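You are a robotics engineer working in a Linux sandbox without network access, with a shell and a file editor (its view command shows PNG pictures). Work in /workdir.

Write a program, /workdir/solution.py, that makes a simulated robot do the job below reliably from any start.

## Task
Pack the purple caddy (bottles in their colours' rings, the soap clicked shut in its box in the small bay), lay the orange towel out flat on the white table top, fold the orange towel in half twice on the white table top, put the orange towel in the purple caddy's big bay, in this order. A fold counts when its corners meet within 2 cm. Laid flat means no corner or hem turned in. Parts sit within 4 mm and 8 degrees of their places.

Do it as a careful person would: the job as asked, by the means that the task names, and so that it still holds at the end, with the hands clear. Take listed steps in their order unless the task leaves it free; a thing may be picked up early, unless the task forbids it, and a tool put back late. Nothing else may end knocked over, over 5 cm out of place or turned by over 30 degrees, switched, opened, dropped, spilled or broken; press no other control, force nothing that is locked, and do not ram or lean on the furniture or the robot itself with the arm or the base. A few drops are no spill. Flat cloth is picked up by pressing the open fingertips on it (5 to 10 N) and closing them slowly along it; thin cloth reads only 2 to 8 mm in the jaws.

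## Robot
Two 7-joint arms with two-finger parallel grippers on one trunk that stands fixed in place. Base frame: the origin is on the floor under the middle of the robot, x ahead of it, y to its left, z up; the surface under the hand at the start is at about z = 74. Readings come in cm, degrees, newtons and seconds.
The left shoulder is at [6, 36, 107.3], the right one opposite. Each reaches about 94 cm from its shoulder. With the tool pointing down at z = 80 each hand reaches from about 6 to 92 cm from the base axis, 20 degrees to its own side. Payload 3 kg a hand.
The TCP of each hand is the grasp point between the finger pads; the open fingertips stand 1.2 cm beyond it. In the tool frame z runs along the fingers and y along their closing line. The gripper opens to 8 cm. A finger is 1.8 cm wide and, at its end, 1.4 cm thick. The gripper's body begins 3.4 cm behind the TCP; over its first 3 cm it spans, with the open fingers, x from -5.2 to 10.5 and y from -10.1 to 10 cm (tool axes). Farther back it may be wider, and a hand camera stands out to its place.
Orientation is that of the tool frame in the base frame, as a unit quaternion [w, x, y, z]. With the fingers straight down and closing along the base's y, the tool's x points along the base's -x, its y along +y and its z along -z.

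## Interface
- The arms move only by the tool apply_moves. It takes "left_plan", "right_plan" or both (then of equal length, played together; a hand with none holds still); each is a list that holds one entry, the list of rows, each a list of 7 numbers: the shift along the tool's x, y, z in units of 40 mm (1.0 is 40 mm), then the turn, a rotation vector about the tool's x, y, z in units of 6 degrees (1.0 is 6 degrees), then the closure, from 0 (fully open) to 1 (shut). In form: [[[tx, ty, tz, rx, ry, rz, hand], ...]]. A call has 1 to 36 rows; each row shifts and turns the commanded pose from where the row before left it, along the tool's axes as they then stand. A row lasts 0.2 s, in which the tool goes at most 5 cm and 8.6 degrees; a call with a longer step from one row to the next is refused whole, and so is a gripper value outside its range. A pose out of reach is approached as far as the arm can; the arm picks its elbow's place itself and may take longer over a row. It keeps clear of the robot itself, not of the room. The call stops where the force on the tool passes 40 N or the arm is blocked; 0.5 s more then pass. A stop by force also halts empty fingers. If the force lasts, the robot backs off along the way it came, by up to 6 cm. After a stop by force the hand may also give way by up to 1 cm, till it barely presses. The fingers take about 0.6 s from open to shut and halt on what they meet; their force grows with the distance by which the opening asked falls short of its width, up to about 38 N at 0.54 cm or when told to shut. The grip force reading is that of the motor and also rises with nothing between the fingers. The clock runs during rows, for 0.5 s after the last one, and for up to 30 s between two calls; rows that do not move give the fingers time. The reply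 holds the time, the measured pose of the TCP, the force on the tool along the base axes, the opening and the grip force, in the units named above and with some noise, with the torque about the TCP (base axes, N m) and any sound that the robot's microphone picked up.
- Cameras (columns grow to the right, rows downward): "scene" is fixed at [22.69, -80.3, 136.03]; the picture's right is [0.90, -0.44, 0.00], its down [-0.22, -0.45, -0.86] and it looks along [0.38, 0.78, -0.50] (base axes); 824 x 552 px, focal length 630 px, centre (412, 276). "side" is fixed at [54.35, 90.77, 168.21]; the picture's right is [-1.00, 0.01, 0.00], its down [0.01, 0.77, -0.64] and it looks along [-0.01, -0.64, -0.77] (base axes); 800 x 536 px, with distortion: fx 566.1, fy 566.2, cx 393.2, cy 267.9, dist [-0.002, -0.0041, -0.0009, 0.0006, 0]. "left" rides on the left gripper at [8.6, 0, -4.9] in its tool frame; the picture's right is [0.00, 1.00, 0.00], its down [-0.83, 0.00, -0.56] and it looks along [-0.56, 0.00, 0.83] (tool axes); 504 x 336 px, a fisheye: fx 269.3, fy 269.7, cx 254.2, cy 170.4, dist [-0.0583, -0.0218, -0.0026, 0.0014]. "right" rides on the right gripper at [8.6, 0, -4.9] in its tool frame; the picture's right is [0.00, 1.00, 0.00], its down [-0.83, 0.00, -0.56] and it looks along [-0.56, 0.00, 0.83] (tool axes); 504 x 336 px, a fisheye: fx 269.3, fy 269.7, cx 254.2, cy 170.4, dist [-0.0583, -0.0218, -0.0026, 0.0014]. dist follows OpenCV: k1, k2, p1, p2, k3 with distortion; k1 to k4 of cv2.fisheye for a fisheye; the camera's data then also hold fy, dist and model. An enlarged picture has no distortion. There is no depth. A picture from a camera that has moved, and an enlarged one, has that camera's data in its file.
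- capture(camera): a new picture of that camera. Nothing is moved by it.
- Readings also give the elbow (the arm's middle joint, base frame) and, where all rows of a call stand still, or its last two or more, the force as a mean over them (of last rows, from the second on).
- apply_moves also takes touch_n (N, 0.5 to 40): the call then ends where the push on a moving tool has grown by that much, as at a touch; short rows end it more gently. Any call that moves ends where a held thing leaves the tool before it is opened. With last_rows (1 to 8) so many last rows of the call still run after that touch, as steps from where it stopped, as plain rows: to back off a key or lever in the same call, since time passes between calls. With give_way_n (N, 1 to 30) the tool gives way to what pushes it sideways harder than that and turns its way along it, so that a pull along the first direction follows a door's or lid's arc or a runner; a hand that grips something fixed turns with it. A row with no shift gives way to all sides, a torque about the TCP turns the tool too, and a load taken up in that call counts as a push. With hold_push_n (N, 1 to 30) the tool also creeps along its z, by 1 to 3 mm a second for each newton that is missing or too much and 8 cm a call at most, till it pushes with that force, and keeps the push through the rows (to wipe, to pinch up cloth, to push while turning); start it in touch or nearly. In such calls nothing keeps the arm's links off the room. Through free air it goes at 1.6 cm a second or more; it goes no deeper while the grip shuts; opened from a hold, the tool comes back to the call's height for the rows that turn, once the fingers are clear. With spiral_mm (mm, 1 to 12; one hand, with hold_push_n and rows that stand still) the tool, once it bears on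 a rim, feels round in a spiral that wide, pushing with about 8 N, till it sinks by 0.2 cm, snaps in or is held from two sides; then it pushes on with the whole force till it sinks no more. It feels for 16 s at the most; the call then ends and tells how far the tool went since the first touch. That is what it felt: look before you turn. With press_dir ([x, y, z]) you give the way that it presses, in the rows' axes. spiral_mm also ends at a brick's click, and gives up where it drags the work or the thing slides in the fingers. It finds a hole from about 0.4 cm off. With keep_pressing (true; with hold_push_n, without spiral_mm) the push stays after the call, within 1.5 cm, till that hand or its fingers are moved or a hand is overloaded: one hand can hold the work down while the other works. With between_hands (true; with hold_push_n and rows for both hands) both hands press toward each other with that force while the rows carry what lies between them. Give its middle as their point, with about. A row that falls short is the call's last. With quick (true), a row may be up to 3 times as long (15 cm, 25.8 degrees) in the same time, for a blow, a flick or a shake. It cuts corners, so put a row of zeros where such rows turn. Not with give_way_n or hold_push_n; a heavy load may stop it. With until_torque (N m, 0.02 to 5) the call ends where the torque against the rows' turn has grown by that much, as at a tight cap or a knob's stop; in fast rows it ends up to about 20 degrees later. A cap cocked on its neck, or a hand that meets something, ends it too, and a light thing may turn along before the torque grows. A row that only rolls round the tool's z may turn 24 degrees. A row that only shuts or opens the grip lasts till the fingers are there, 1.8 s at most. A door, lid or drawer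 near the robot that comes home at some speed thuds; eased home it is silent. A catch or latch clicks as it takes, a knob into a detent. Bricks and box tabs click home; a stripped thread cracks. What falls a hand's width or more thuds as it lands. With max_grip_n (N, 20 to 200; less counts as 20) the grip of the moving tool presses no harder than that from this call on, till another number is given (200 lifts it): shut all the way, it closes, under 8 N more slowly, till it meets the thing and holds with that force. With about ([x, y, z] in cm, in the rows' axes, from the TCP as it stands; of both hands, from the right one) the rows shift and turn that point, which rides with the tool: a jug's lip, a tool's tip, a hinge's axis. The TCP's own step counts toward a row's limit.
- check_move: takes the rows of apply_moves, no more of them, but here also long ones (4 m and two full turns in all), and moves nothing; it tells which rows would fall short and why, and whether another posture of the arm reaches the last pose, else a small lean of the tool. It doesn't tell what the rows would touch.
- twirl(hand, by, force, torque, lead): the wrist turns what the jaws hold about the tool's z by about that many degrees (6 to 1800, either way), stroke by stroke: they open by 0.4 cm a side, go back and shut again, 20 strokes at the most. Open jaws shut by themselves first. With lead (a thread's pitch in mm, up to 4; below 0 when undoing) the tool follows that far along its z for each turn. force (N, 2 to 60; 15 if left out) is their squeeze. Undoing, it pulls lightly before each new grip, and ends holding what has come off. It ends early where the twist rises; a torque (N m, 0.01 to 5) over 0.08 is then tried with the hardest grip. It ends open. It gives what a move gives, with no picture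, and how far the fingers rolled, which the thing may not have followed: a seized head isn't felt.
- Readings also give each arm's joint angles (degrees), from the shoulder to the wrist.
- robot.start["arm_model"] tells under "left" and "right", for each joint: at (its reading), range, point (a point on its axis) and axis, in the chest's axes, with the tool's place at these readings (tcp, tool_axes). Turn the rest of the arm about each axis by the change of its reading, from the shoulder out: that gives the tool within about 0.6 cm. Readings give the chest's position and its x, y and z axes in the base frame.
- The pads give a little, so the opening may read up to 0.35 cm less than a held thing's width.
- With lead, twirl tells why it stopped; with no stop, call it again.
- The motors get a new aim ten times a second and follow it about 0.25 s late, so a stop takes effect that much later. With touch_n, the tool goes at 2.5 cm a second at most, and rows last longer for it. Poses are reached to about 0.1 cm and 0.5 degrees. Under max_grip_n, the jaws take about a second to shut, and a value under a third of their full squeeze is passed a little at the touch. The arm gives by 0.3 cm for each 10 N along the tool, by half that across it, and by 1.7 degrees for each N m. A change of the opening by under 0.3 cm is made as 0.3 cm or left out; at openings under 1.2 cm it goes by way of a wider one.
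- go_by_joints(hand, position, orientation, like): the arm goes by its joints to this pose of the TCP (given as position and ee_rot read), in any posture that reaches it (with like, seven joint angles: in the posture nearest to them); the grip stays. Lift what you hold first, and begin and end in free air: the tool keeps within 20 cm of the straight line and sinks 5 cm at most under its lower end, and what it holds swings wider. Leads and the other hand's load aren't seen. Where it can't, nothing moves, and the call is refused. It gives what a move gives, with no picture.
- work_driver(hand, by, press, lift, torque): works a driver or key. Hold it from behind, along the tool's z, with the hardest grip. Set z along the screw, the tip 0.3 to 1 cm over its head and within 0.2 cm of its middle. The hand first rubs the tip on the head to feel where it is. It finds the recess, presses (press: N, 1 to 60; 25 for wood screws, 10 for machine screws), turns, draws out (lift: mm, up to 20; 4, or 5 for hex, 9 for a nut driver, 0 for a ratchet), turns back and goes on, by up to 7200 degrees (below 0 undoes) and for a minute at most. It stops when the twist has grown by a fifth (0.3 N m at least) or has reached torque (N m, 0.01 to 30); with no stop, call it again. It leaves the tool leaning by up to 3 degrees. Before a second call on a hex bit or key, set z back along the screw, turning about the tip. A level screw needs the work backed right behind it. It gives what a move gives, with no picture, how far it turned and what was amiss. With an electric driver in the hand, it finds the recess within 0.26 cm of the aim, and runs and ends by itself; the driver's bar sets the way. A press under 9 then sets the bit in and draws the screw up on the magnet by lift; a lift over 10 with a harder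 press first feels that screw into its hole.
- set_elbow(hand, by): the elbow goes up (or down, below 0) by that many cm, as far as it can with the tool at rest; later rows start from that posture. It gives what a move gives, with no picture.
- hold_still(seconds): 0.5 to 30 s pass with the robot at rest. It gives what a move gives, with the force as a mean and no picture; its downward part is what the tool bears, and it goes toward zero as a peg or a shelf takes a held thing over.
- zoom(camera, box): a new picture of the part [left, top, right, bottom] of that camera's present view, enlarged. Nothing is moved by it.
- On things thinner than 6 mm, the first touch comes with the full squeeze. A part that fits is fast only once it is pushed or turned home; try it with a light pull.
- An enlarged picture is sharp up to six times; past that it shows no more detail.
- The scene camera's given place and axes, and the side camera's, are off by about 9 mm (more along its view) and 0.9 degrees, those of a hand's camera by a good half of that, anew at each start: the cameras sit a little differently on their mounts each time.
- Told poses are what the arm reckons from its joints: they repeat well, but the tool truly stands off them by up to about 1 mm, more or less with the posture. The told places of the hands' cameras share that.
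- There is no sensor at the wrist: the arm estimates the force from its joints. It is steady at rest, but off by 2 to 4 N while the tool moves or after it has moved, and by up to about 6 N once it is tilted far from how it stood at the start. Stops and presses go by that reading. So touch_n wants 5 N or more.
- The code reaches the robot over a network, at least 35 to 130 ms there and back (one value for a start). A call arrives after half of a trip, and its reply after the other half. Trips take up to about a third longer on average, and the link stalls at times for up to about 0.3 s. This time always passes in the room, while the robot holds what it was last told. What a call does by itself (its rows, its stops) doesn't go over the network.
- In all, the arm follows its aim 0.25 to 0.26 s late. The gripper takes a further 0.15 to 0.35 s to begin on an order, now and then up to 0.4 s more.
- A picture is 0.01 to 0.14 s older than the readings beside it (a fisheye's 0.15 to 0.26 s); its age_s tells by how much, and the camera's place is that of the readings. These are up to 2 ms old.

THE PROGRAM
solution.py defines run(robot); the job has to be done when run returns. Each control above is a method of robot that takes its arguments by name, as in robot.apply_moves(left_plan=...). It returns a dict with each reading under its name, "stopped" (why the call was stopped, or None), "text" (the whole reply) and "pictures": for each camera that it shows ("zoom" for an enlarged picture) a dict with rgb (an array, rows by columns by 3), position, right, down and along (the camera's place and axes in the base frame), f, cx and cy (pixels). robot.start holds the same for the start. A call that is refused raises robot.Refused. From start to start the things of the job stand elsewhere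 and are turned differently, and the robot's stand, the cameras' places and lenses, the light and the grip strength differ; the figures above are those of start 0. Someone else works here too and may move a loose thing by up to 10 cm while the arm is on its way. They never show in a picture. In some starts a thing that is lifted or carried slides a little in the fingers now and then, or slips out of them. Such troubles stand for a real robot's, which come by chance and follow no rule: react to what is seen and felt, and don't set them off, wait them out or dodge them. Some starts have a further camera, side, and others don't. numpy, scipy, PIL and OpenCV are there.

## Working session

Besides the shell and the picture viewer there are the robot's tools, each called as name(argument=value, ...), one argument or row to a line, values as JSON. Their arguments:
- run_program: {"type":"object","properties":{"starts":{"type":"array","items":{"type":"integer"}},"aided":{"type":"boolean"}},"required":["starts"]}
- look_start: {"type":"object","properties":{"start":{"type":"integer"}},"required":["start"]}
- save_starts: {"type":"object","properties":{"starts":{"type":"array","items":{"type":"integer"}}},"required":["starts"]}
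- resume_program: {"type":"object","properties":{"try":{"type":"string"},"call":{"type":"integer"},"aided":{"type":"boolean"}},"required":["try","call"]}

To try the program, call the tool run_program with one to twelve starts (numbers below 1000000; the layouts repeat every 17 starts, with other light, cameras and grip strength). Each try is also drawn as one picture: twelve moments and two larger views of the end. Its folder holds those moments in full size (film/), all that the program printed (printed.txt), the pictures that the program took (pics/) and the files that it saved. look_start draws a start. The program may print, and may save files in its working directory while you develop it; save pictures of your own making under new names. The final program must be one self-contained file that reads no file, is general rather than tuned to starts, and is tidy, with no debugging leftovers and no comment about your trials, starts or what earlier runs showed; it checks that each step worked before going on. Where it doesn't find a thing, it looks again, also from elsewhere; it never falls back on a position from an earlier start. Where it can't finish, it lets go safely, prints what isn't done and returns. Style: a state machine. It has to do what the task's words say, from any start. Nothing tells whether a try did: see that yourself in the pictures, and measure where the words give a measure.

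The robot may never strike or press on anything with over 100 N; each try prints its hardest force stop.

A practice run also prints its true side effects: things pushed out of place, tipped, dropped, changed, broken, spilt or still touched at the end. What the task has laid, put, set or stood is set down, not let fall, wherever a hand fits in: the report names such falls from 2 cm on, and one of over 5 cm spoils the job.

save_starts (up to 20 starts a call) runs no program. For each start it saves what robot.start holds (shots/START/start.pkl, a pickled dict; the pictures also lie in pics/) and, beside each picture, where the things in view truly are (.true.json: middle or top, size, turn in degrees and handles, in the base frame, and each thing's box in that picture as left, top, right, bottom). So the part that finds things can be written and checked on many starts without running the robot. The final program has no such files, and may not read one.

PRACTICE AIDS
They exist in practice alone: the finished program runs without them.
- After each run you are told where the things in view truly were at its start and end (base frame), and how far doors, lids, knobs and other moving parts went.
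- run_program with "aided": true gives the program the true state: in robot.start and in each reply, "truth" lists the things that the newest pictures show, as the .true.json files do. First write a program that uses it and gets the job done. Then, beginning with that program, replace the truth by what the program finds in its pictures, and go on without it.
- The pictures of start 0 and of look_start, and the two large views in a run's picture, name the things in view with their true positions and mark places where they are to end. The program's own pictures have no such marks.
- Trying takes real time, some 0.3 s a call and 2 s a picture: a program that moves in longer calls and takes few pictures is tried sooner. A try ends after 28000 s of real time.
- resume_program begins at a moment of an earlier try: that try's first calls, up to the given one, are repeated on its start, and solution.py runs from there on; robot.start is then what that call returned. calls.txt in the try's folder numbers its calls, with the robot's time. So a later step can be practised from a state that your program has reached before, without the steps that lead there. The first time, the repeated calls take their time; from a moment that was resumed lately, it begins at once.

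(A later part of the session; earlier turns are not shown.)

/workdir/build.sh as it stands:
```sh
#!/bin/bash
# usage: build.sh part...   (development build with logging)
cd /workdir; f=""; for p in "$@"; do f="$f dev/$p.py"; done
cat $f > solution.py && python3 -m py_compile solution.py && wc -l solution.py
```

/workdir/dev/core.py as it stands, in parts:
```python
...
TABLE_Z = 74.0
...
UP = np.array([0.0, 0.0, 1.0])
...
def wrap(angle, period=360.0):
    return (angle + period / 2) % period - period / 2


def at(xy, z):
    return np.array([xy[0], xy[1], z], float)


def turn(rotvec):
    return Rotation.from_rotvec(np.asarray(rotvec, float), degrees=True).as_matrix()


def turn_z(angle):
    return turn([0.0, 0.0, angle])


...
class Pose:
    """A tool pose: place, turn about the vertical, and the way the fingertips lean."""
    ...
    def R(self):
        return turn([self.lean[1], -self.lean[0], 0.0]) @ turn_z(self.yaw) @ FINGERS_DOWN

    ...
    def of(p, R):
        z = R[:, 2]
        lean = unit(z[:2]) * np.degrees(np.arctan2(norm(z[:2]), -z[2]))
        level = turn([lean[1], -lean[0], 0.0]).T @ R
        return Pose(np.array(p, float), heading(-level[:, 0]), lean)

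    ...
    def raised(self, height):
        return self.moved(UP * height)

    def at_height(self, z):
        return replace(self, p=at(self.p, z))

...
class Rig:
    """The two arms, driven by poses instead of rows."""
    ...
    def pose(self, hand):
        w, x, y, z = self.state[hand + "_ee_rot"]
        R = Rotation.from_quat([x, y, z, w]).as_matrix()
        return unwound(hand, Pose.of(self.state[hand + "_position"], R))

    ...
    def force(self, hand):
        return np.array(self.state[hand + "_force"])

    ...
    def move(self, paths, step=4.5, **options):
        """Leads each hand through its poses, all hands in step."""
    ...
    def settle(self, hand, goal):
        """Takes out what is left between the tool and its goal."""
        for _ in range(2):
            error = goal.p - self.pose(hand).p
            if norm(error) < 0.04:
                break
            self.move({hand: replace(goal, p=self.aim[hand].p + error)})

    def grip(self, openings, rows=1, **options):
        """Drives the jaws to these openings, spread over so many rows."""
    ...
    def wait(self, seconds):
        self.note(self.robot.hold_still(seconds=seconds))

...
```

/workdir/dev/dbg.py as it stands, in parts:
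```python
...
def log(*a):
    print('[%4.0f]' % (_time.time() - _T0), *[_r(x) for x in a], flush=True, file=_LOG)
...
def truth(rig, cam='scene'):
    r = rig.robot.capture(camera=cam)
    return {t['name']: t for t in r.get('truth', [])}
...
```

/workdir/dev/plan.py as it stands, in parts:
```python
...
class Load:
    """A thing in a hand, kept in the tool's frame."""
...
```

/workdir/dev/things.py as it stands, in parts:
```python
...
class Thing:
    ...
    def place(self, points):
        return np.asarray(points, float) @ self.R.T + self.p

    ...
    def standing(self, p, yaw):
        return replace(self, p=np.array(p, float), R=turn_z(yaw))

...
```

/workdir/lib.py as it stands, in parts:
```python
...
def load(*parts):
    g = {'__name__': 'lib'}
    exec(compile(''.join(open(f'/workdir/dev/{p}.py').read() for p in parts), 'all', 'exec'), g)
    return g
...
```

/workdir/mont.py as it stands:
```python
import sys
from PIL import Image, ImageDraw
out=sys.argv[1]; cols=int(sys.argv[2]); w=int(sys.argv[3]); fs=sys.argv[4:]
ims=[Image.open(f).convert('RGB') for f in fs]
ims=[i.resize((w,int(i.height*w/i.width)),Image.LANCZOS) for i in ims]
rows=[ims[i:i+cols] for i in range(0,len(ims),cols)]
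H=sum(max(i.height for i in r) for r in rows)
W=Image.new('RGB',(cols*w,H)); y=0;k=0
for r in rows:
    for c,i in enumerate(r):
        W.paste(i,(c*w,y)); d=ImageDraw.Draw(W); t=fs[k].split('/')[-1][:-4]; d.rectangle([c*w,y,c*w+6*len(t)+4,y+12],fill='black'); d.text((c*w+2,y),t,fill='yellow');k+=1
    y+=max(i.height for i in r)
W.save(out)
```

View /tmp/m.png

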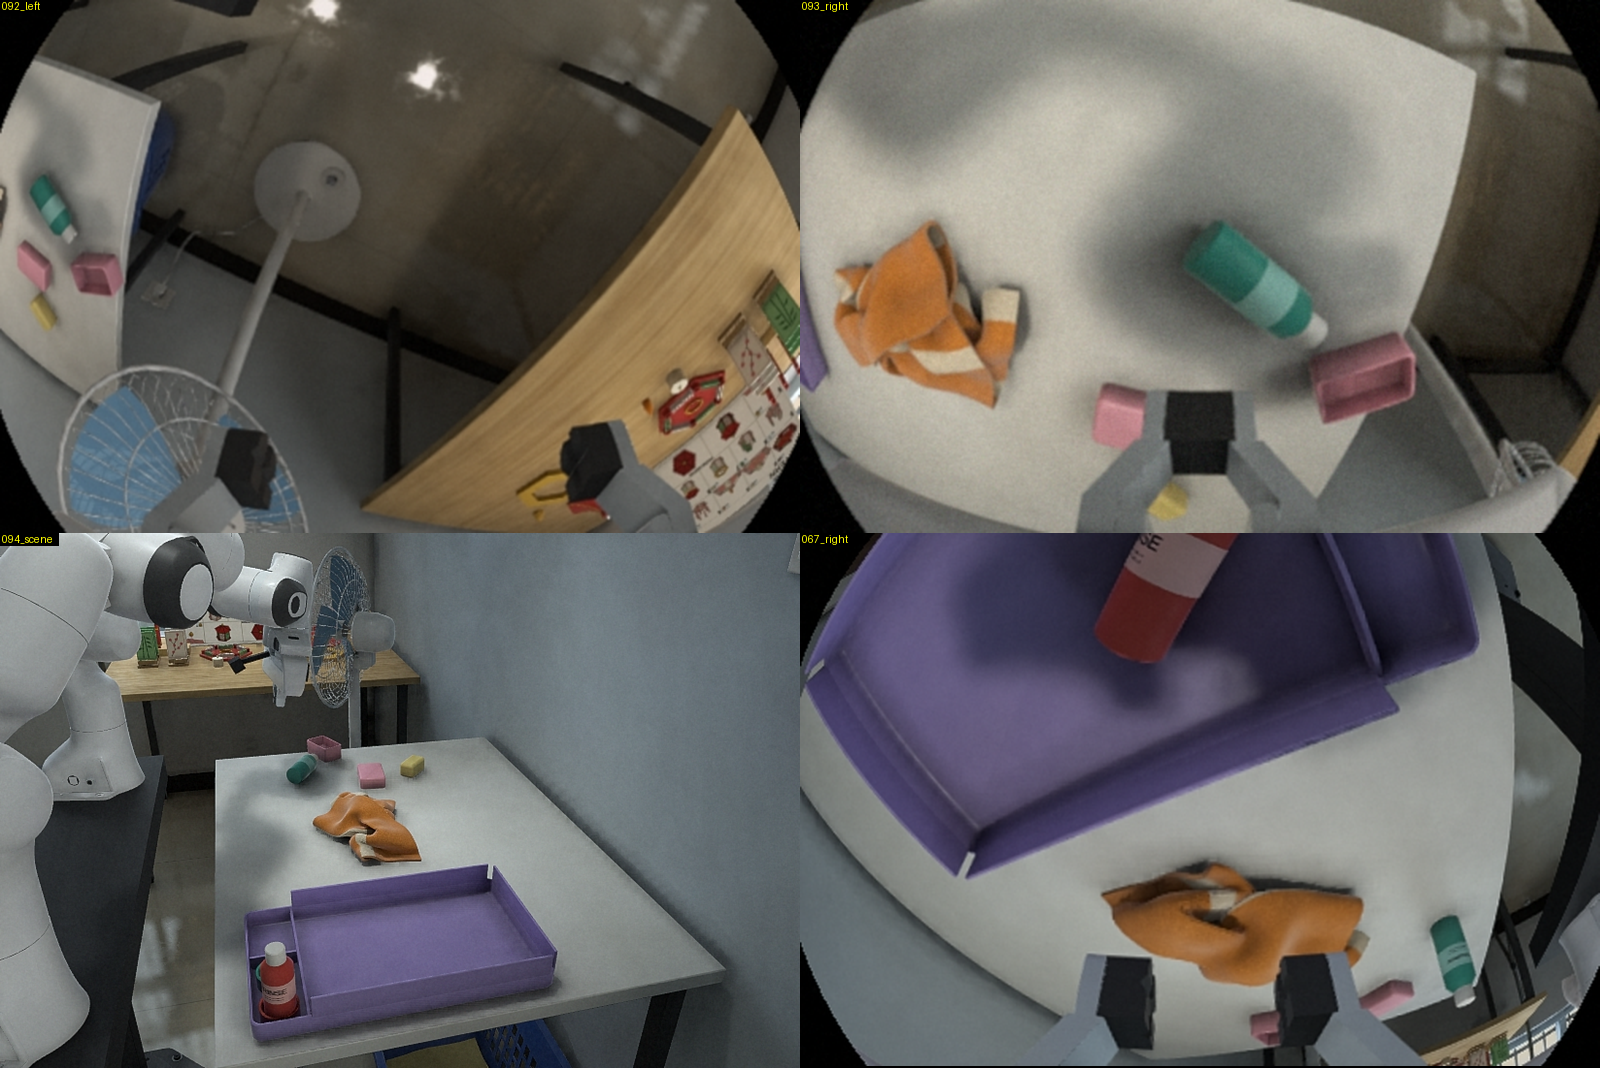

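```bash
cd /workdir && tail -24 runs/025_start6/calls.txt | head -16; cat dev/x_run2.py; cat lib.py; python3 - <<'E'
import json,glob
t=json.load(open(sorted(glob.glob('/workdir/shots/6/pics/*scene.true.json'))[0]))
for x in (t if isinstance(t,list) else t['things']): print({k:v for k,v in x.items() if k!='box'})
E
```

```text
138 232.9 s hold_still
139 233.0 s capture
140 234.1 s apply_moves
141 238.7 s apply_moves
142 239.8 s hold_still
143 239.9 s capture
144 240.8 s apply_moves
145 242.2 s apply_moves
146 242.9 s apply_moves
147 243.8 s apply_moves
148 245.3 s apply_moves
149 246.5 s apply_moves
150 247.7 s apply_moves
151 248.8 s hold_still
152 248.9 s capture
153 250.5 s apply_moves

def run(robot):
    rig = Rig(robot); h='right'
    def show(tag):
        t = truth(rig, h).get('shampoo bottle'); q = rig.pose(h)
        log(tag, rig.state['time_s'], q.p, 'rel', np.array(t['centre']) - q.p, 'tilt', t['tilt'], 'w', rig.width(h), rig.state[h+'_gripper_force'], rig.state['stopped'])
    rig.opening[h] = 0.
    show('start')
    for k in range(14):
        s = rig.move({h: rig.aim[h].raised(1.0)}, 1.0); show(str(s))
    for k in range(6):
        s = rig.move({h: rig.aim[h].moved([0, -4., 0])}, 2.0); show(str(s))
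import json, glob, pickle, numpy as np
from PIL import Image
def load(*parts):
    g = {'__name__': 'lib'}
    exec(compile(''.join(open(f'/workdir/dev/{p}.py').read() for p in parts), 'all', 'exec'), g)
    return g
def pic(path):
    p = json.load(open(path[:-4] + '.json')); p['rgb'] = np.array(Image.open(path).convert('RGB')); return p
def things(i):
    T = {}
    for f in glob.glob(f'/workdir/shots/{i}/pics/*.true.json'):
        for t in json.load(open(f))['things']: T[t['name']] = t
    return T
{'name': 'soap box', 'centre': [67.6, 23.7, 75.8], 'size': [8.2, 5.0, 3.6], 'yaw': -76.0, 'tilt': 0, 'foot_top_z': [74.0, 77.6]}
{'name': 'soap bar', 'centre': [82.2, 33.5, 75.7], 'size': [6.6, 3.6, 3.4], 'yaw': -1.0, 'tilt': 0, 'foot_top_z': [74.0, 77.4]}
{'name': 'shampoo bottle', 'centre': [75.3, 25.9, 79.5], 'size': [4.0, 4.0, 11.0], 'yaw': 147.0, 'tilt': 0, 'foot_top_z': [74.0, 85.0]}
{'name': 'rinse bottle', 'centre': [52.7, 39.6, 79.5], 'size': [4.0, 4.0, 11.0], 'yaw': -130.0, 'tilt': 0, 'foot_top_z': [74.0, 85.0]}
{'name': 'soap box lid', 'centre': [58.0, 23.7, 75.3], 'size': [8.9, 5.7, 2.6], 'yaw': -180.0, 'tilt': 0, 'foot_top_z': [74.0, 76.6]}
{'name': 'orange towel', 'centre': [62.5, 0.9, 76.4], 'corners': [[56.3, 12.2, 75.8], [60.7, -10.4, 75.9], [71.8, -10.8, 74.4], [69.1, 9.9, 75.1]], 'top_z': 81.6, 'own_corners': [[56.3, 12.2, 75.8], [63.2, 1.4, 74.3], [71.8, -10.8, 74.4], [57.4, 8.7, 78.6]], 'lies_open': 0.24}
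{'name': 'white table top', 'top': [78.5, 2.5, 74.0], 'size': [92.0, 69.0], 'yaw': -90.0}
{'name': "purple caddy's big bay", 'top': [71.4, -30.0, 74.5], 'size': [22.2, 32.4], 'yaw': -90.0}
{'name': 'bath caddy', 'centre': [68.0, -30.0, 76.9], 'size': [23.0, 40.0, 5.8], 'yaw': -90.0, 'tilt': 0, 'foot_top_z': [74.0, 79.8]}
```

```bash
cd /workdir && cat > dev/x_run2.py <<'E'

def run(robot):
    rig = Rig(robot); h='left'
    rig.opening[h] = 0.
    base = rig.pose(h); x, y, z = base.R.T
    def show(tag):
        T = truth(rig, h); q = rig.pose(h)
        log(tag, 'z', q.p[2], 'F', rig.force(h), 'lid', T['soap box lid']['centre'], T['soap box lid']['yaw'], 'box', T['soap box']['centre'], T['soap box']['yaw'])
    show('start')
    for dx, dy, dyaw in [(0,0,0),(0,0,-1),(0,-.1,-1),(0,.1,-1),(0,-.2,-1),(0,.2,-1),(.15,0,-1),(-.15,0,-1),(.3,0,-1),(-.3,0,-1),(.15,-.1,-1),(.15,.1,-1),(0,-.3,-1),(0,.3,-1)]:
        q = replace(base, p=base.p + dx*x + dy*y, yaw=base.yaw+dyaw)
        rig.move({h: q}); rig.settle(h, q)
        s = rig.move({h: rig.aim[h].raised(-1.2)}, 0.2, touch_n=6.)
        rig.wait(0.5)
        show(f'{dx} {dy} {dyaw} {bool(s)} {np.round(base.R.T @ (rig.pose(h).p - base.p), 2)}')
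        rig.move({h: rig.aim[h].at_height(base.p[2])})
E
./build.sh core view dbg x_run2
```

```text
461 solution.py
```

resume_program(
  try="025_start6",
  call=147,
  aided=true,
)

```text
start 6: the program ran to its end; ended at 328 s after 93 calls; force stops 0; side effects: bc lid is still touched; picture: runs/027_start6/film.png
truly, at the start (base frame, cm): soap box middle [67.6, 23.7, 75.8], turned -76.0 degrees; soap bar middle [82.2, 33.5, 75.7], turned -1.0 degrees; shampoo bottle middle [75.3, 25.9, 79.5], turned 147.0 degrees; rinse bottle middle [52.7, 39.6, 79.5], turned -130.0 degrees; soap box lid middle [58.0, 23.7, 75.3], turned -180.0 degrees; orange towel middle [62.5, 0.9, 76.4], its own corners [[56.3, 12.2, 75.8], [63.2, 1.4, 74.3], [71.8, -10.8, 74.4], [57.4, 8.7, 78.6]], 24% lying open; white table top top [78.5, 2.5, 74.0], turned -90.0 degrees; purple caddy's big bay top [71.4, -30.0, 74.5], turned -90.0 degrees; bath caddy middle [68.0, -30.0, 76.9], turned -90.0 degrees
truly, at the end (base frame, cm): soap box middle [67.7, 23.9, 75.8], turned -76.0 degrees; soap bar middle [67.7, 23.8, 76.9], turned -76.0 degrees; shampoo bottle middle [51.4, -31.8, 80.0], turned 135.0 degrees; rinse bottle middle [51.6, -38.2, 80.0], turned 152.0 degrees; soap box lid middle [68.0, 24.0, 79.4], turned 104.0 degrees; orange towel middle [62.5, 0.9, 76.4], its own corners [[56.3, 12.2, 75.8], [63.2, 1.4, 74.3], [71.8, -10.8, 74.4], [57.4, 8.7, 78.6]], 24% lying open; white table top top [78.5, 2.5, 74.0], turned -90.0 degrees; purple caddy's big bay top [71.4, -30.0, 74.5], turned -90.0 degrees
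truly, parts that move: floor fan vanes turns from 0 (shut) to 180 (open) degrees: 0 at the start, 0 to 0 on the way, 0 at the end
```

```bash
cd /workdir && cat runs/027_start6/log.txt | cut -c1-220; python3 mont.py /tmp/m.png 2 700 $(ls runs/027_start6/pics/*_left.png | tail -15 | head -2)
```

```text
[ 139] start z 80.31 F [0.3, 0.4, -0.2] lid [67.7, 23.9, 79.4] 105.0 box [67.8, 23.8, 75.8] -76.0
[ 143] 0 0 0 True [-0.    0.12  0.53] z 79.78 F [-0.3, 0.1, 0.8] lid [67.8, 23.9, 78.9] 105.0 box [67.9, 23.8, 75.8] -76.0
[ 147] 0 0 -1 True [-0.03  0.02  0.54] z 79.77 F [0.5, -0.4, 0.5] lid [67.7, 23.8, 78.9] 104.0 box [67.9, 23.8, 75.8] -76.0
[ 154] 0 -0.1 -1 True [ 0.03 -0.02  0.57] z 79.74 F [-0.6, 1.3, 0.0] lid [67.7, 23.9, 78.9] 104.0 box [67.9, 23.8, 75.8] -76.0
[ 158] 0 0.1 -1 True [-0.05  0.09  0.64] z 79.67 F [-0.2, 0.3, -0.1] lid [67.8, 23.8, 78.8] 103.0 box [67.8, 23.8, 75.8] -77.0
[ 163] 0 -0.2 -1 True [-0.02 -0.1   0.55] z 79.76 F [-0.8, 0.5, 1.8] lid [67.6, 23.8, 78.9] 104.0 box [67.8, 23.8, 75.8] -77.0
[ 169] 0 0.2 -1 True [-0.04  0.19  0.93] z 79.38 F [0.0, 0.3, 1.9] lid [67.9, 23.9, 78.5] 104.0 box [67.9, 23.8, 75.8] -76.0
[ 175] 0.15 0 -1 True [0.09 0.05 0.65] z 79.66 F [0.3, 1.0, -0.9] lid [67.7, 23.9, 78.8] 104.0 box [67.8, 23.9, 75.8] -76.0
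[ 181] -0.15 0 -1 True [-0.17  0.12  0.54] z 79.77 F [0.3, -0.4, -1.4] lid [67.8, 23.7, 78.9] 104.0 box [67.8, 23.9, 75.8] -76.0
[ 187] 0.3 0 -1 True [0.2  0.07 0.57] z 79.74 F [-1.2, 0.0, 1.2] lid [67.7, 24.0, 78.9] 104.0 box [67.8, 23.9, 75.8] -76.0
[ 193] -0.3 0 -1 True [-0.23  0.02  0.58] z 79.73 F [-0.5, 1.2, 0.1] lid [67.8, 23.6, 78.9] 104.0 box [67.8, 23.9, 75.8] -76.0
[ 199] 0.15 -0.1 -1 True [ 0.11 -0.06  0.5 ] z 79.81 F [-0.1, 0.2, 0.9] lid [67.6, 23.9, 78.9] 104.0 box [67.7, 23.8, 75.8] -77.0
[ 204] 0.15 0.1 -1 True [0.07 0.09 0.51] z 79.8 F [0.5, 0.5, 1.3] lid [67.8, 23.9, 79.0] 104.0 box [67.8, 23.8, 75.8] -77.0
[ 210] 0 -0.3 -1 True [-0.11 -0.33  0.55] z 79.76 F [-0.5, 0.7, 2.2] lid [67.4, 23.7, 78.9] 104.0 box [67.8, 23.8, 75.8] -77.0
[ 216] 0 0.3 -1 True [0.03 0.32 0.59] z 79.72 F [-0.9, 0.3, 0.7] lid [68.0, 24.0, 78.9] 104.0 box [67.7, 23.9, 75.8] -76.0
```

View /tmp/m.png

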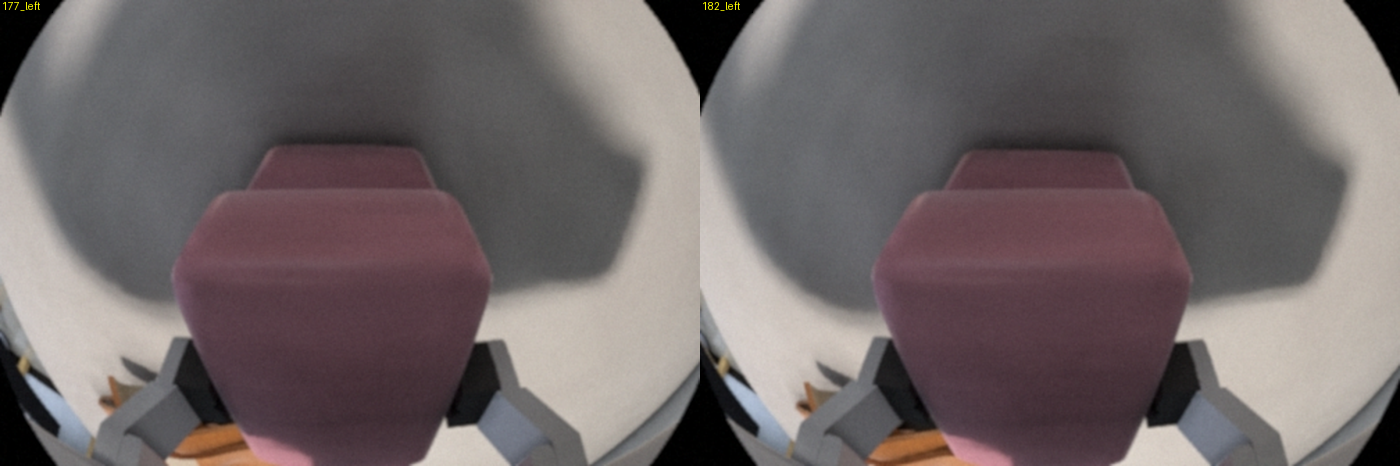

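```bash
cd /workdir && cat > dev/x_run2.py <<'E'

def run(robot):
    rig = Rig(robot); h='left'
    rig.opening[h] = 0.
    base = rig.pose(h); x, y, z = base.R.T
    def show(tag):
        T = truth(rig, h); q = rig.pose(h)
        log(tag, rig.state['time_s'], 'z', q.p[2], 'F', rig.force(h), 'lid', T['soap box lid']['centre'], T['soap box lid']['yaw'], T['soap box lid']['tilt'], 'box', T['soap box']['centre'], T['soap box']['yaw'], rig.sounds)
    show('start')
    for dx, dy, dyaw in [(0,0,0),(0.2,-.1,-1),(-.2,.4,-3),(0,0,2),(0.3,.2,-1),(-.3,.2,0)]:
        q = replace(base, p=base.p + dx*x + dy*y, yaw=base.yaw+dyaw)
        rig.move({h: q}); rig.settle(h, q)
        s = rig.move({h: rig.aim[h].raised(-1.2)}, 0.2, touch_n=6.)
        show(f'{dx} {dy} {dyaw} {bool(s)} {np.round(base.R.T @ (rig.pose(h).p - base.p), 2)}')
        rig.grip({h: 0.0}, 2, hold_push_n=8., spiral_mm=4.)
        log(rig.state['text'].splitlines()[0:3], rig.state['stopped'])
        rig.aim[h] = rig.pose(h)
        show(f'   spiral {np.round(base.R.T @ (rig.pose(h).p - base.p), 2)}')
        rig.move({h: rig.aim[h].at_height(base.p[2])})
        show('   lifted')
E
./build.sh core view dbg x_run2
```

```text
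465 solution.py
```

resume_program(
  try="025_start6",
  call=147,
  aided=true,
)

```text
start 6: the program ran to its end; ended at 377 s after 53 calls; force stops 0; side effects: bc lid is still touched; picture: runs/028_start6/film.png
truly, at the start (base frame, cm): soap box middle [67.6, 23.7, 75.8], turned -76.0 degrees; soap bar middle [82.2, 33.5, 75.7], turned -1.0 degrees; shampoo bottle middle [75.3, 25.9, 79.5], turned 147.0 degrees; rinse bottle middle [52.7, 39.6, 79.5], turned -130.0 degrees; soap box lid middle [58.0, 23.7, 75.3], turned -180.0 degrees; orange towel middle [62.5, 0.9, 76.4], its own corners [[56.3, 12.2, 75.8], [63.2, 1.4, 74.3], [71.8, -10.8, 74.4], [57.4, 8.7, 78.6]], 24% lying open; white table top top [78.5, 2.5, 74.0], turned -90.0 degrees; purple caddy's big bay top [71.4, -30.0, 74.5], turned -90.0 degrees; bath caddy middle [68.0, -30.0, 76.9], turned -90.0 degrees
truly, at the end (base frame, cm): soap box middle [68.8, 24.3, 75.8], turned -72.0 degrees; shampoo bottle middle [51.4, -31.8, 80.0], turned 135.0 degrees; rinse bottle middle [51.6, -38.2, 80.0], turned 152.0 degrees; soap box lid middle [68.0, 23.6, 79.0], turned 105.0 degrees; orange towel middle [62.5, 0.9, 76.4], its own corners [[56.3, 12.2, 75.8], [63.2, 1.4, 74.3], [71.8, -10.8, 74.4], [57.4, 8.7, 78.6]], 24% lying open; white table top top [78.5, 2.5, 74.0], turned -90.0 degrees; purple caddy's big bay top [71.4, -30.0, 74.5], turned -90.0 degrees
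```

```bash
cd /workdir && cat runs/028_start6/log.txt | cut -c1-420
```

```text
[   1] start 243.8 z 80.31 F [0.3, 0.4, -0.2] lid [67.7, 23.9, 79.4] 105.0 0 box [67.8, 23.8, 75.8] -76.0 
[   4] 0 0 0 True [-0.01  0.12  0.53] 246.5 z 79.78 F [-0.4, 0.1, 0.8] lid [67.8, 23.9, 78.9] 105.0 0 box [67.9, 23.8, 75.8] -76.0 
[  23] ['time_s: 263.8', 'left_position: [67.92, 23.98, 79.7]', 'left_ee_rot: [0.002, 0.611, 0.792, 0.004]'] None
[  24]    spiral [0.06 0.24 0.61] 263.8 z 79.7 F [0.2, -0.4, 8.4] lid [67.9, 24.0, 78.8] 105.0 0 box [68.0, 23.9, 75.8] -75.0 
[  26]    lifted 264.7 z 79.84 F [0.0, 0.6, -0.4] lid [67.8, 24.1, 79.0] 105.0 0 box [67.9, 23.9, 75.8] -75.0 
[  30] 0.2 -0.1 -1 True [ 0.22 -0.1   0.53] 269.0 z 79.78 F [0.0, 0.5, 1.6] lid [67.5, 24.0, 78.9] 104.0 1 box [68.0, 23.9, 75.8] -75.0 
[  48] ['time_s: 286.3', 'left_position: [67.75, 24.09, 79.71]', 'left_ee_rot: [-0.002, 0.617, 0.787, -0.001]'] None
[  49]    spiral [0.21 0.1  0.6 ] 286.3 z 79.71 F [-1.3, 1.3, 7.7] lid [67.7, 24.1, 78.9] 104.0 0 box [68.2, 23.9, 75.8] -74.0 
[  50]    lifted 287.1 z 79.86 F [-0.1, 0.4, -0.6] lid [67.6, 24.0, 79.0] 104.0 1 box [68.2, 23.9, 75.8] -74.0 
[  54] -0.2 0.4 -3 True [-0.2   0.38  0.53] 291.5 z 79.78 F [-0.5, 1.0, 1.9] lid [68.1, 23.7, 78.9] 102.0 0 box [68.2, 23.9, 75.8] -74.0 
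[  71] ['time_s: 308.7', 'left_position: [68.31, 23.84, 79.71]', 'left_ee_rot: [-0.003, 0.63, 0.777, 0.0]'] None
[  73]    spiral [-0.17  0.58  0.6 ] 308.7 z 79.71 F [-1.1, 1.2, 8.5] lid [68.3, 23.8, 78.9] 102.0 0 box [68.3, 24.2, 75.8] -75.0 
[  74]    lifted 309.6 z 79.85 F [-1.5, 0.6, 0.6] lid [68.2, 23.8, 79.0] 102.0 1 box [68.3, 24.2, 75.8] -75.0 
[  78] 0 0 2 True [-0.05  0.07  0.56] 313.9 z 79.75 F [0.0, 0.7, 0.9] lid [67.8, 23.8, 78.9] 107.0 1 box [68.3, 24.2, 75.8] -75.0 
[  96] ['time_s: 331.1', 'left_position: [67.86, 23.85, 79.74]', 'left_ee_rot: [-0.002, 0.596, 0.803, 0.0]'] None
[  97]    spiral [-0.05  0.14  0.57] 331.1 z 79.74 F [-0.7, 1.0, 8.1] lid [67.9, 23.8, 78.9] 107.0 0 box [68.5, 24.2, 75.8] -75.0 
[  98]    lifted 332.0 z 79.91 F [0.0, 0.3, -0.3] lid [67.7, 23.8, 79.1] 107.0 1 box [68.5, 24.2, 75.8] -75.0 
[ 103] 0.3 0.2 -1 True [0.25 0.26 0.57] 336.6 z 79.74 F [-0.4, 0.3, -0.2] lid [67.9, 24.1, 78.9] 104.0 0 box [68.6, 24.2, 75.8] -75.0 
[ 122] ['time_s: 353.8', 'left_position: [68.07, 24.22, 79.73]', 'left_ee_rot: [-0.002, 0.618, 0.786, -0.001]'] None
[ 123]    spiral [0.25 0.44 0.58] 353.8 z 79.73 F [-0.2, 0.1, 7.0] lid [68.1, 24.2, 78.9] 104.0 0 box [68.7, 24.2, 75.8] -74.0 
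[ 124]    lifted 354.7 z 79.83 F [-0.2, 0.3, -0.4] lid [68.0, 24.2, 79.0] 104.0 1 box [68.7, 24.2, 75.8] -74.0 
[ 129] -0.3 0.2 0 True [-0.29  0.22  0.55] 359.2 z 79.76 F [-0.2, 0.1, 0.9] lid [68.0, 23.6, 78.9] 105.0 1 box [68.7, 24.2, 75.8] -74.0 
[ 148] ['time_s: 376.5', 'left_position: [68.17, 23.62, 79.71]', 'left_ee_rot: [-0.002, 0.608, 0.794, 0.001]'] None
[ 149]    spiral [-0.35  0.38  0.6 ] 376.5 z 79.71 F [-2.8, 1.1, 9.6] lid [68.2, 23.6, 78.9] 105.0 0 box [68.8, 24.3, 75.8] -72.0 
[ 151]    lifted 377.4 z 79.86 F [-1.4, -0.1, -1.2] lid [68.0, 23.6, 79.0] 105.0 1 box [68.8, 24.3, 75.8] -72.0 
```

```bash
cd /workdir && cat > dev/x_run2.py <<'E'

def run(robot):
    rig = Rig(robot); h='left'
    rig.opening[h] = 0.
    base = rig.pose(h); x, y, z = base.R.T
    def show(tag):
        T = truth(rig, h); q = rig.pose(h)
        log(tag, rig.state['time_s'], 'z', q.p[2], 'F', rig.force(h), 'lid', T['soap box lid']['centre'], T['soap box lid']['yaw'], T['soap box lid']['tilt'], 'box', T['soap box']['centre'], T['soap box']['yaw'], rig.sounds)
    show('start')
    for dx, dy, dyaw in [(0.3,0.5,1),(0.3,0.2,-1),(0,-.1,-1),(0,0,0),(0,.1,-1)]:
        q = replace(base, p=base.p + dx*x + dy*y, yaw=base.yaw+dyaw)
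        rig.move({h: q}); rig.settle(h, q)
        s = rig.move({h: rig.aim[h].raised(-2.2)}, 0.2, touch_n=30.)
        show(f'{dx} {dy} {dyaw} {bool(s)} {np.round(base.R.T @ (rig.pose(h).p - base.p), 2)}')
        if 'snap' in rig.sounds: break
        rig.move({h: rig.aim[h].at_height(base.p[2])})
        show('   lifted')
E
./build.sh core view dbg x_run2
```

```text
462 solution.py
```

resume_program(
  try="025_start6",
  call=147,
  aided=true,
)

```text
start 6: the program ran to its end; ended at 275 s after 35 calls; force stops 0; side effects: bc lid is still touched; picture: runs/029_start6/film.png
truly, at the start (base frame, cm): soap box middle [67.6, 23.7, 75.8], turned -76.0 degrees; soap bar middle [82.2, 33.5, 75.7], turned -1.0 degrees; shampoo bottle middle [75.3, 25.9, 79.5], turned 147.0 degrees; rinse bottle middle [52.7, 39.6, 79.5], turned -130.0 degrees; soap box lid middle [58.0, 23.7, 75.3], turned -180.0 degrees; orange towel middle [62.5, 0.9, 76.4], its own corners [[56.3, 12.2, 75.8], [63.2, 1.4, 74.3], [71.8, -10.8, 74.4], [57.4, 8.7, 78.6]], 24% lying open; white table top top [78.5, 2.5, 74.0], turned -90.0 degrees; purple caddy's big bay top [71.4, -30.0, 74.5], turned -90.0 degrees; bath caddy middle [68.0, -30.0, 76.9], turned -90.0 degrees
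truly, at the end (base frame, cm): soap box middle [67.6, 23.8, 75.8], turned -76.0 degrees; shampoo bottle middle [51.4, -31.8, 80.0], turned 135.0 degrees; rinse bottle middle [51.6, -38.2, 80.0], turned 152.0 degrees; soap box lid middle [68.0, 23.8, 78.9], turned 104.0 degrees; orange towel middle [62.5, 0.9, 76.4], its own corners [[56.3, 12.2, 75.8], [63.2, 1.4, 74.3], [71.8, -10.8, 74.4], [57.4, 8.7, 78.6]], 24% lying open; white table top top [78.5, 2.5, 74.0], turned -90.0 degrees; purple caddy's big bay top [71.4, -30.0, 74.5], turned -90.0 degrees
```

```bash
cd /workdir && cat runs/029_start6/log.txt | cut -c1-420; for f in runs/024_start*/ runs/025_start{1,7,15}/; do echo $f; grep -h -E "error lid placed|pressed|stays high" $f/log.txt $f/printed.txt 2>/dev/null| tail -5 | cut -c1-150; done
```

```text
[   1] start 243.8 z 80.31 F [0.3, 0.4, -0.2] lid [67.7, 23.9, 79.4] 105.0 0 box [67.8, 23.8, 75.8] -76.0 
[   7] 0.3 0.5 1 True [0.25 0.63 0.61] 249.6 z 79.7 F [-0.2, 1.3, 3.3] lid [68.2, 24.2, 78.9] 106.0 1 box [67.9, 23.7, 75.8] -76.0 
[   9]    lifted 250.4 z 80.18 F [0.4, 0.8, -0.6] lid [68.1, 24.2, 79.4] 106.0 1 box [67.9, 23.7, 75.8] -76.0 
[  15] 0.3 0.2 -1 False [0.31 0.37 1.41] 255.9 z 78.9 F [-4.1, 2.8, 16.3] lid [68.0, 24.1, 78.1] 104.0 10 box [68.1, 23.6, 75.8] -76.0 
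[  17]    lifted 256.8 z 79.52 F [0.2, 0.4, -1.2] lid [67.8, 24.1, 78.8] 104.0 9 box [67.9, 23.6, 75.8] -76.0 
[  23] 0 -0.1 -1 False [-0.21  0.06  0.99] 262.2 z 79.32 F [-4.7, 0.5, 20.9] lid [67.8, 23.6, 78.6] 104.0 4 box [67.8, 23.5, 75.8] -75.0 
[  24]    lifted 263.1 z 79.36 F [0.4, -0.1, 2.9] lid [67.7, 23.8, 78.6] 104.0 4 box [67.7, 23.7, 75.8] -75.0 
[  30] 0 0 0 False [-0.2   0.22  0.93] 268.5 z 79.38 F [0.4, 0.3, 22.4] lid [67.9, 23.7, 78.7] 105.0 2 box [67.7, 23.7, 75.8] -76.0 
[  32]    lifted 269.4 z 79.44 F [1.4, -1.0, 5.2] lid [67.8, 23.8, 78.8] 105.0 2 box [67.7, 23.7, 75.8] -75.0 
[  37] 0 0.1 -1 False [-0.15  0.27  0.85] 274.0 z 79.46 F [-4.8, 2.0, 23.4] lid [68.0, 23.8, 78.8] 104.0 1 box [67.6, 23.8, 75.8] -76.0 
[  38]    lifted 274.9 z 79.5 F [1.9, 1.0, 7.1] lid [68.0, 23.8, 78.9] 104.0 1 box [67.6, 23.8, 75.8] -76.0 
runs/024_start0/
[  93]    stays high by -0.39
[ 125]    stays high by -0.36
[ 153]    stays high by -0.17
runs/024_start15/
[ 105]    stays high by 0.05
runs/024_start3/
[ 102]    stays high by -0.31
[ 138]    stays high by -0.06
[ 169]    stays high by -0.21
runs/025_start1/
[ 185]    stays high by 0.01
[ 218]    stays high by 0.4
[ 222]    error lid placed [-0.11, 0.08, 0.0] yaw -0.65 true tilt 0 at [63.7, 25.4, 78.5]
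[ 226] pressed 230.7 l [63.84, 25.49, 80.93] F[0.9, 0.0, 2.6] w1.01 J[-40, 48, 52, 115, -54, 46, -12] heard: snap stopped in row 15 (left hand): the f
[ 260]    stays high by -0.01
runs/025_start7/
[ 151]    stays high by -0.02
[ 178]    stays high by 0.02
[ 181]    error lid placed [-0.14, -0.02, 0.0] yaw 0.6 true tilt 0 at [57.5, 41.5, 78.5]
[ 185] pressed 206.3 l [57.6, 41.49, 81.01] F[-1.3, -0.2, 4.6] w0.99 J[-17, 23, 10, 133, -9, 24, -4] heard: snap stopped in row 15 (left hand): the fo
[ 212]    stays high by 0.01
runs/025_start15/
[ 192]    stays high by 0.17
[ 229]    stays high by -0.05
[ 257]    stays high by 0.24
[ 260]    error lid placed [-0.08, 0.12, 0.0] yaw -0.36 true tilt 0 at [51.2, 28.9, 78.5]
[ 264] pressed 268.2 l [51.35, 28.97, 80.95] F[-0.1, -0.6, 4.5] w1.05 J[-13, 18, 19, 144, -17, 20, 9] heard: snap stopped in row 15 (left hand): the f
```

```bash
cd /workdir && cat > dev/x_run2.py <<'E'

def run(robot):
    rig = Rig(robot); h='left'
    rig.opening[h] = 0.
    base = rig.pose(h)
    load = Load.of(LID.standing(base.p - UP*2.16, base.yaw), Pose(base.p, base.yaw))
    def show(tag):
        T = truth(rig, h); q = rig.pose(h)
        log(tag, rig.state['time_s'], 'z', q.p[2], 'F', rig.force(h), 'lid', T['soap box lid']['centre'], T['soap box lid']['yaw'], T['soap box lid']['tilt'], 'box', T['soap box']['centre'], T['soap box']['yaw'], T['soap box']['tilt'], rig.sounds)
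        return T['soap box']
    box = show('start')
    corner = np.array([4.1, 2.5, 0.0])
    for k, (ex, ey, eyaw, ez) in enumerate([(0,0,0,0),(.25,.25,2,0),(-.25,.25,-2,0),(-.25,-.25,2,0),(.25,-.25,-2,0),(.1,.1,1.5,.12),(.1,-.1,-1.5,-.12),(0,.2,3,0)]):
        s = 1 if k % 2 == 0 else -1
        yaw = base.yaw + wrap(box['yaw'] - base.yaw, 180.) + eyaw + 180*(s<0)
        goal = LID.standing(at(np.array(box['centre'][:2]) + [ex, ey], TABLE_Z + 3.2 + ez), yaw)
        def tilted(dx, dy, dz, rise):
            R = goal.R @ turn(np.degrees([-rise / 5.0, rise / 8.2, 0.0]))
            p = goal.place(corner + [dx, dy, dz]) - R @ corner
            Rt = R @ turn_z(180*(s<0)) @ load.thing.R.T
            return Pose.of(p - Rt @ load.thing.p, Rt)
        q = tilted(.45, .45, 0.8, .55)
        rig.move({h: q}); rig.settle(h, q)
        path = [tilted(*a) for a in [(.45,.45,.1,.55), (-.45,.45,.1,.55), (-.45,-.45,.1,.55), (-.7,-.45,.1,.45), (-.7,-.75,.1,.35), (-.9,-.75,.1,.3), (-.9,-1.05,.1,.2), (-1.0,-1.15,.1,.0)]]
        s1 = rig.move({h: path}, 0.25, touch_n=8.)
        show(f'{ex} {ey} {eyaw} {ez} {s1 and s1[:20]}')
        s2 = rig.move({h: rig.aim[h].raised(-0.8)}, 0.2, touch_n=6.)
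        show('      down')
        rig.move({h: Pose(at(rig.aim[h].p, base.p[2]), rig.aim[h].yaw)})
        box = truth(rig, h)['soap box']
E
./build.sh core view things plan dbg x_run2
```

```text
800 solution.py
```

resume_program(
  try="025_start6",
  call=147,
  aided=true,
)

```text
start 6: the program ran to its end; ended at 307 s after 71 calls; force stops 0; side effects: bc lid is still touched; picture: runs/030_start6/film.png
truly, at the start (base frame, cm): soap box middle [67.6, 23.7, 75.8], turned -76.0 degrees; soap bar middle [82.2, 33.5, 75.7], turned -1.0 degrees; shampoo bottle middle [75.3, 25.9, 79.5], turned 147.0 degrees; rinse bottle middle [52.7, 39.6, 79.5], turned -130.0 degrees; soap box lid middle [58.0, 23.7, 75.3], turned -180.0 degrees; orange towel middle [62.5, 0.9, 76.4], its own corners [[56.3, 12.2, 75.8], [63.2, 1.4, 74.3], [71.8, -10.8, 74.4], [57.4, 8.7, 78.6]], 24% lying open; white table top top [78.5, 2.5, 74.0], turned -90.0 degrees; purple caddy's big bay top [71.4, -30.0, 74.5], turned -90.0 degrees; bath caddy middle [68.0, -30.0, 76.9], turned -90.0 degrees
truly, at the end (base frame, cm): soap box middle [64.9, 26.0, 75.8], turned -66.0 degrees; soap bar middle [64.6, 26.1, 76.9], turned -64.0 degrees; shampoo bottle middle [51.4, -31.8, 80.0], turned 135.0 degrees; rinse bottle middle [51.6, -38.2, 80.0], turned 152.0 degrees; soap box lid middle [65.0, 25.6, 79.5], turned 112.0 degrees; orange towel middle [62.5, 0.9, 76.4], its own corners [[56.3, 12.2, 75.8], [63.2, 1.4, 74.3], [71.8, -10.8, 74.4], [57.4, 8.7, 78.6]], 24% lying open; white table top top [78.5, 2.5, 74.0], turned -90.0 degrees; purple caddy's big bay top [71.4, -30.0, 74.5], turned -90.0 degrees
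```

```bash
cd /workdir && cat runs/030_start6/log.txt | cut -c1-420
```

```text
[   1] start 243.8 z 80.31 F [0.3, 0.4, -0.2] lid [67.7, 23.9, 79.4] 105.0 0 box [67.8, 23.8, 75.8] -76.0 0 
[   7] 0 0 0 0 None 249.2 z 79.5 F [0.0, -0.4, -1.1] lid [66.5, 24.5, 78.7] 104.0 0 box [66.5, 24.4, 75.8] -76.0 0 
[   9]       down 250.6 z 79.37 F [-0.3, 0.6, 0.4] lid [66.6, 24.4, 78.5] 104.0 0 box [66.5, 24.4, 75.8] -76.0 0 
[  17] 0.25 0.25 2 0 stopped in row 16 (l 257.8 z 80.09 F [-0.2, 0.6, 1.4] lid [67.3, 24.3, 79.3] 106.0 5 box [67.5, 24.1, 75.8] -74.0 0 
[  19]       down 259.3 z 79.88 F [-0.4, -0.2, -1.4] lid [67.3, 24.2, 79.1] 105.0 7 box [67.5, 24.1, 75.8] -74.0 0 
[  28] -0.25 0.25 -2 0 None 267.6 z 79.54 F [0.6, 0.4, -0.7] lid [65.9, 25.0, 78.7] 104.0 2 box [65.9, 25.0, 75.8] -76.0 0 
[  30]       down 269.0 z 79.45 F [0.3, 0.0, 2.8] lid [66.0, 25.0, 78.6] 104.0 2 box [65.9, 25.0, 75.8] -76.0 0 
[  39] -0.25 -0.25 2 0 stopped in row 21 (l 277.2 z 79.79 F [-0.1, -0.3, 3.2] lid [66.8, 24.1, 79.0] 106.0 3 box [67.3, 24.1, 75.8] -76.0 0 
[  41]       down 278.5 z 79.71 F [0.5, 0.5, 1.6] lid [66.7, 24.1, 78.9] 106.0 2 box [67.3, 24.1, 75.8] -76.0 0 
[  47] 0.25 -0.25 -2 0 stopped in row 6 (le 283.8 z 80.37 F [-0.2, 2.3, 2.0] lid [68.2, 23.4, 79.6] 102.0 8 box [67.2, 24.1, 75.8] -76.0 0 
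[  49]       down 285.0 z 80.39 F [-0.1, 2.0, 1.8] lid [68.2, 23.3, 79.6] 102.0 8 box [67.3, 24.1, 75.8] -76.0 0 
[  55] 0.1 0.1 1.5 0.12 stopped in row 4 (le 289.9 z 80.8 F [-1.1, 0.3, -0.9] lid [66.8, 24.6, 80.0] 106.0 6 box [66.8, 24.5, 75.8] -75.0 0 
[  56]       down 291.3 z 80.04 F [0.5, -0.1, 0.7] lid [66.8, 24.6, 79.3] 106.0 6 box [66.8, 24.5, 75.8] -75.0 0 
[  64] 0.1 -0.1 -1.5 -0.12 stopped in row 15 (l 298.3 z 80.16 F [-1.3, 0.4, 1.0] lid [66.6, 24.8, 79.4] 103.0 9 box [65.9, 25.3, 75.8] -71.0 0 
[  66]       down 299.6 z 80.16 F [-0.6, 0.7, 1.1] lid [66.6, 24.9, 79.4] 103.0 9 box [65.9, 25.3, 75.8] -71.0 0 
[  73] 0 0.2 3 0 stopped in row 5 (le 304.8 z 80.09 F [0.1, 0.1, 3.7] lid [65.1, 25.6, 79.3] 113.0 6 box [64.9, 26.0, 75.8] -66.0 0 
[  75]       down 306.1 z 80.09 F [-0.3, 0.5, 2.9] lid [65.1, 25.5, 79.3] 113.0 7 box [64.9, 26.0, 75.8] -66.0 0 
```

```bash
cd /workdir && python3 - <<'E'
s=open('dev/x_run2.py').read()
s=s.replace("[(0,0,0,0),(.25,.25,2,0),(-.25,.25,-2,0),(-.25,-.25,2,0),(.25,-.25,-2,0),(.1,.1,1.5,.12),(.1,-.1,-1.5,-.12),(0,.2,3,0)]","[(0,0,0,0),(0,0,0,0),(.12,.12,1.5,0),(-.12,.12,-1.5,0),(-.12,-.12,1.5,0),(.12,-.12,-1.5,0),(.1,.1,1.,.12),(.1,-.1,-1.,-.12),(0,.1,2,0),(0,0,-2,0)]")
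s=s.replace("tilted(.45, .45, 0.8, .55)","tilted(.3, .3, 1.3, .55)")
s=s.replace("[(.45,.45,.1,.55), (-.45,.45,.1,.55), (-.45,-.45,.1,.55), (-.7,-.45,.1,.45), (-.7,-.75,.1,.35), (-.9,-.75,.1,.3), (-.9,-1.05,.1,.2), (-1.0,-1.15,.1,.0)]","[(.3,.3,.1,.55), (-.35,.3,.1,.55), (-.35,-.4,.1,.55), (-.55,-.4,.1,.45), (-.55,-.7,.1,.35), (-.75,-.7,.1,.3), (-.75,-.95,.1,.2), (-.85,-1.05,.1,.0)]")
s=s.replace("T['soap box']['tilt'], rig.sounds)","T['soap box']['tilt'], T.get('soap bar', {}).get('centre'), rig.sounds)").replace("base.p[2]), rig.aim","base.p[2]+.6), rig.aim")
open('dev/x_run2.py','w').write(s)
E
./build.sh core view things plan dbg x_run2
```

```text
800 solution.py
```

resume_program(
  try="025_start6",
  call=147,
  aided=true,
)

```text
start 6: the program ran to its end; ended at 331 s after 91 calls; force stops 0; side effects: bc lid is still touched; picture: runs/031_start6/film.png
truly, at the start (base frame, cm): soap box middle [67.6, 23.7, 75.8], turned -76.0 degrees; soap bar middle [82.2, 33.5, 75.7], turned -1.0 degrees; shampoo bottle middle [75.3, 25.9, 79.5], turned 147.0 degrees; rinse bottle middle [52.7, 39.6, 79.5], turned -130.0 degrees; soap box lid middle [58.0, 23.7, 75.3], turned -180.0 degrees; orange towel middle [62.5, 0.9, 76.4], its own corners [[56.3, 12.2, 75.8], [63.2, 1.4, 74.3], [71.8, -10.8, 74.4], [57.4, 8.7, 78.6]], 24% lying open; white table top top [78.5, 2.5, 74.0], turned -90.0 degrees; purple caddy's big bay top [71.4, -30.0, 74.5], turned -90.0 degrees; bath caddy middle [68.0, -30.0, 76.9], turned -90.0 degrees
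truly, at the end (base frame, cm): soap box middle [66.6, 24.1, 75.8], turned -63.0 degrees; soap bar middle [66.6, 23.7, 76.9], turned -62.0 degrees; shampoo bottle middle [51.4, -31.8, 80.0], turned 135.0 degrees; rinse bottle middle [51.6, -38.2, 80.0], turned 152.0 degrees; soap box lid middle [66.1, 24.1, 80.1], turned 112.0 degrees; orange towel middle [62.5, 0.9, 76.4], its own corners [[56.3, 12.2, 75.8], [63.2, 1.4, 74.3], [71.8, -10.8, 74.4], [57.4, 8.7, 78.6]], 24% lying open; white table top top [78.5, 2.5, 74.0], turned -90.0 degrees; purple caddy's big bay top [71.4, -30.0, 74.5], turned -90.0 degrees
```

```bash
cd /workdir && cat runs/031_start6/log.txt | cut -c1-420
```

```text
[   1] start 243.8 z 80.31 F [0.3, 0.4, -0.2] lid [67.7, 23.9, 79.4] 105.0 0 box [67.8, 23.8, 75.8] -76.0 0 [67.7, 23.8, 76.9] 
[   8] 0 0 0 0 None 251.0 z 79.47 F [0.8, -0.3, -0.7] lid [66.6, 24.4, 78.6] 104.0 0 box [66.7, 24.4, 75.8] -76.0 0 [66.6, 24.4, 76.9] 
[  10]       down 252.4 z 79.38 F [0.8, 0.2, 0.6] lid [66.7, 24.3, 78.5] 104.0 0 box [66.7, 24.4, 75.8] -76.0 0 [66.6, 24.4, 76.9] 
[  18] 0 0 0 0 None 260.4 z 79.44 F [-0.5, 1.2, -0.1] lid [67.8, 23.8, 78.6] 104.0 0 box [67.8, 23.8, 75.8] -76.0 0 [67.7, 23.8, 76.9] 
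[  20]       down 261.7 z 79.37 F [-0.9, 1.4, 1.1] lid [67.8, 23.8, 78.5] 104.0 0 box [67.8, 23.8, 75.8] -76.0 0 [67.7, 23.8, 76.9] 
[  29] 0.12 0.12 1.5 0 None 269.6 z 79.45 F [0.1, -0.7, -1.0] lid [66.7, 24.5, 78.6] 106.0 0 box [66.7, 24.5, 75.8] -74.0 0 [66.6, 24.4, 76.9] 
[  31]       down 270.9 z 79.38 F [-0.3, -0.4, 0.3] lid [66.7, 24.5, 78.5] 106.0 0 box [66.7, 24.5, 75.8] -74.0 0 [66.6, 24.4, 76.9] 
[  39] -0.12 0.12 -1.5 0 stopped in row 15 (l 277.9 z 80.05 F [-0.4, 0.6, 3.9] lid [66.9, 24.3, 79.2] 104.0 6 box [67.3, 24.3, 75.8] -72.0 0 [67.3, 23.9, 76.9] 
[  41]       down 279.1 z 80.05 F [0.3, 0.6, 3.3] lid [66.9, 24.3, 79.2] 104.0 6 box [67.4, 24.3, 75.8] -72.0 0 [67.3, 23.9, 76.9] 
[  51] -0.12 -0.12 1.5 0 None 287.4 z 79.39 F [-0.1, -0.2, -0.3] lid [65.9, 24.5, 78.6] 110.0 0 box [66.0, 24.5, 75.8] -70.0 0 [65.9, 24.1, 76.9] 
[  53]       down 288.8 z 79.39 F [-1.0, 0.1, 0.8] lid [66.0, 24.5, 78.5] 110.0 0 box [66.0, 24.5, 75.8] -70.0 0 [65.9, 24.1, 76.9] 
[  61] 0.12 -0.12 -1.5 0 stopped in row 19 (l 296.6 z 80.06 F [0.7, 0.4, 1.4] lid [66.9, 23.9, 79.2] 108.0 5 box [67.2, 23.9, 75.8] -70.0 0 [67.1, 23.4, 76.9] 
[  63]       down 297.9 z 80.01 F [-0.7, 0.6, 0.7] lid [66.9, 23.9, 79.2] 108.0 5 box [67.2, 23.9, 75.8] -70.0 0 [67.1, 23.4, 76.9] 
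[  69] 0.1 0.1 1.0 0.12 stopped in row 7 (le 303.3 z 80.4 F [-0.4, 0.5, 2.9] lid [67.9, 23.7, 79.6] 111.0 7 box [67.2, 23.9, 75.8] -70.0 0 [67.1, 23.4, 76.9] 
[  71]       down 304.6 z 80.42 F [-0.3, 1.1, 3.0] lid [67.9, 23.7, 79.6] 111.0 7 box [67.2, 23.9, 75.8] -70.0 0 [67.1, 23.4, 76.9] 
[  77] 0.1 -0.1 -1.0 -0.12 stopped in row 7 (le 310.0 z 80.32 F [-0.8, 0.3, 0.9] lid [66.8, 24.0, 79.5] 110.0 7 box [66.7, 24.1, 75.8] -67.0 0 [66.6, 23.7, 76.9] 
[  80]       down 311.3 z 80.22 F [-1.3, 0.5, 0.4] lid [66.8, 24.0, 79.4] 110.0 7 box [66.7, 24.1, 75.8] -67.0 0 [66.6, 23.7, 76.9] 
[  89] 0 0.1 2 0 None 319.5 z 79.49 F [0.1, 1.6, 0.2] lid [65.3, 24.5, 78.6] 115.0 0 box [65.4, 24.5, 75.8] -65.0 0 [65.3, 24.0, 76.9] 
[  91]       down 320.8 z 79.35 F [0.1, 0.5, 1.1] lid [65.5, 24.5, 78.5] 115.0 0 box [65.4, 24.5, 75.8] -65.0 0 [65.4, 24.0, 76.9] 
[  99] 0 0 -2 0 stopped in row 17 (l 328.2 z 80.09 F [0.4, 0.1, 0.1] lid [66.1, 24.2, 79.2] 112.0 5 box [66.6, 24.1, 75.8] -63.0 0 [66.6, 23.6, 76.9] 
[ 101]       down 329.6 z 80.02 F [0.9, 0.7, 0.5] lid [66.2, 24.1, 79.2] 112.0 5 box [66.6, 24.1, 75.8] -63.0 0 [66.6, 23.6, 76.9] 
```

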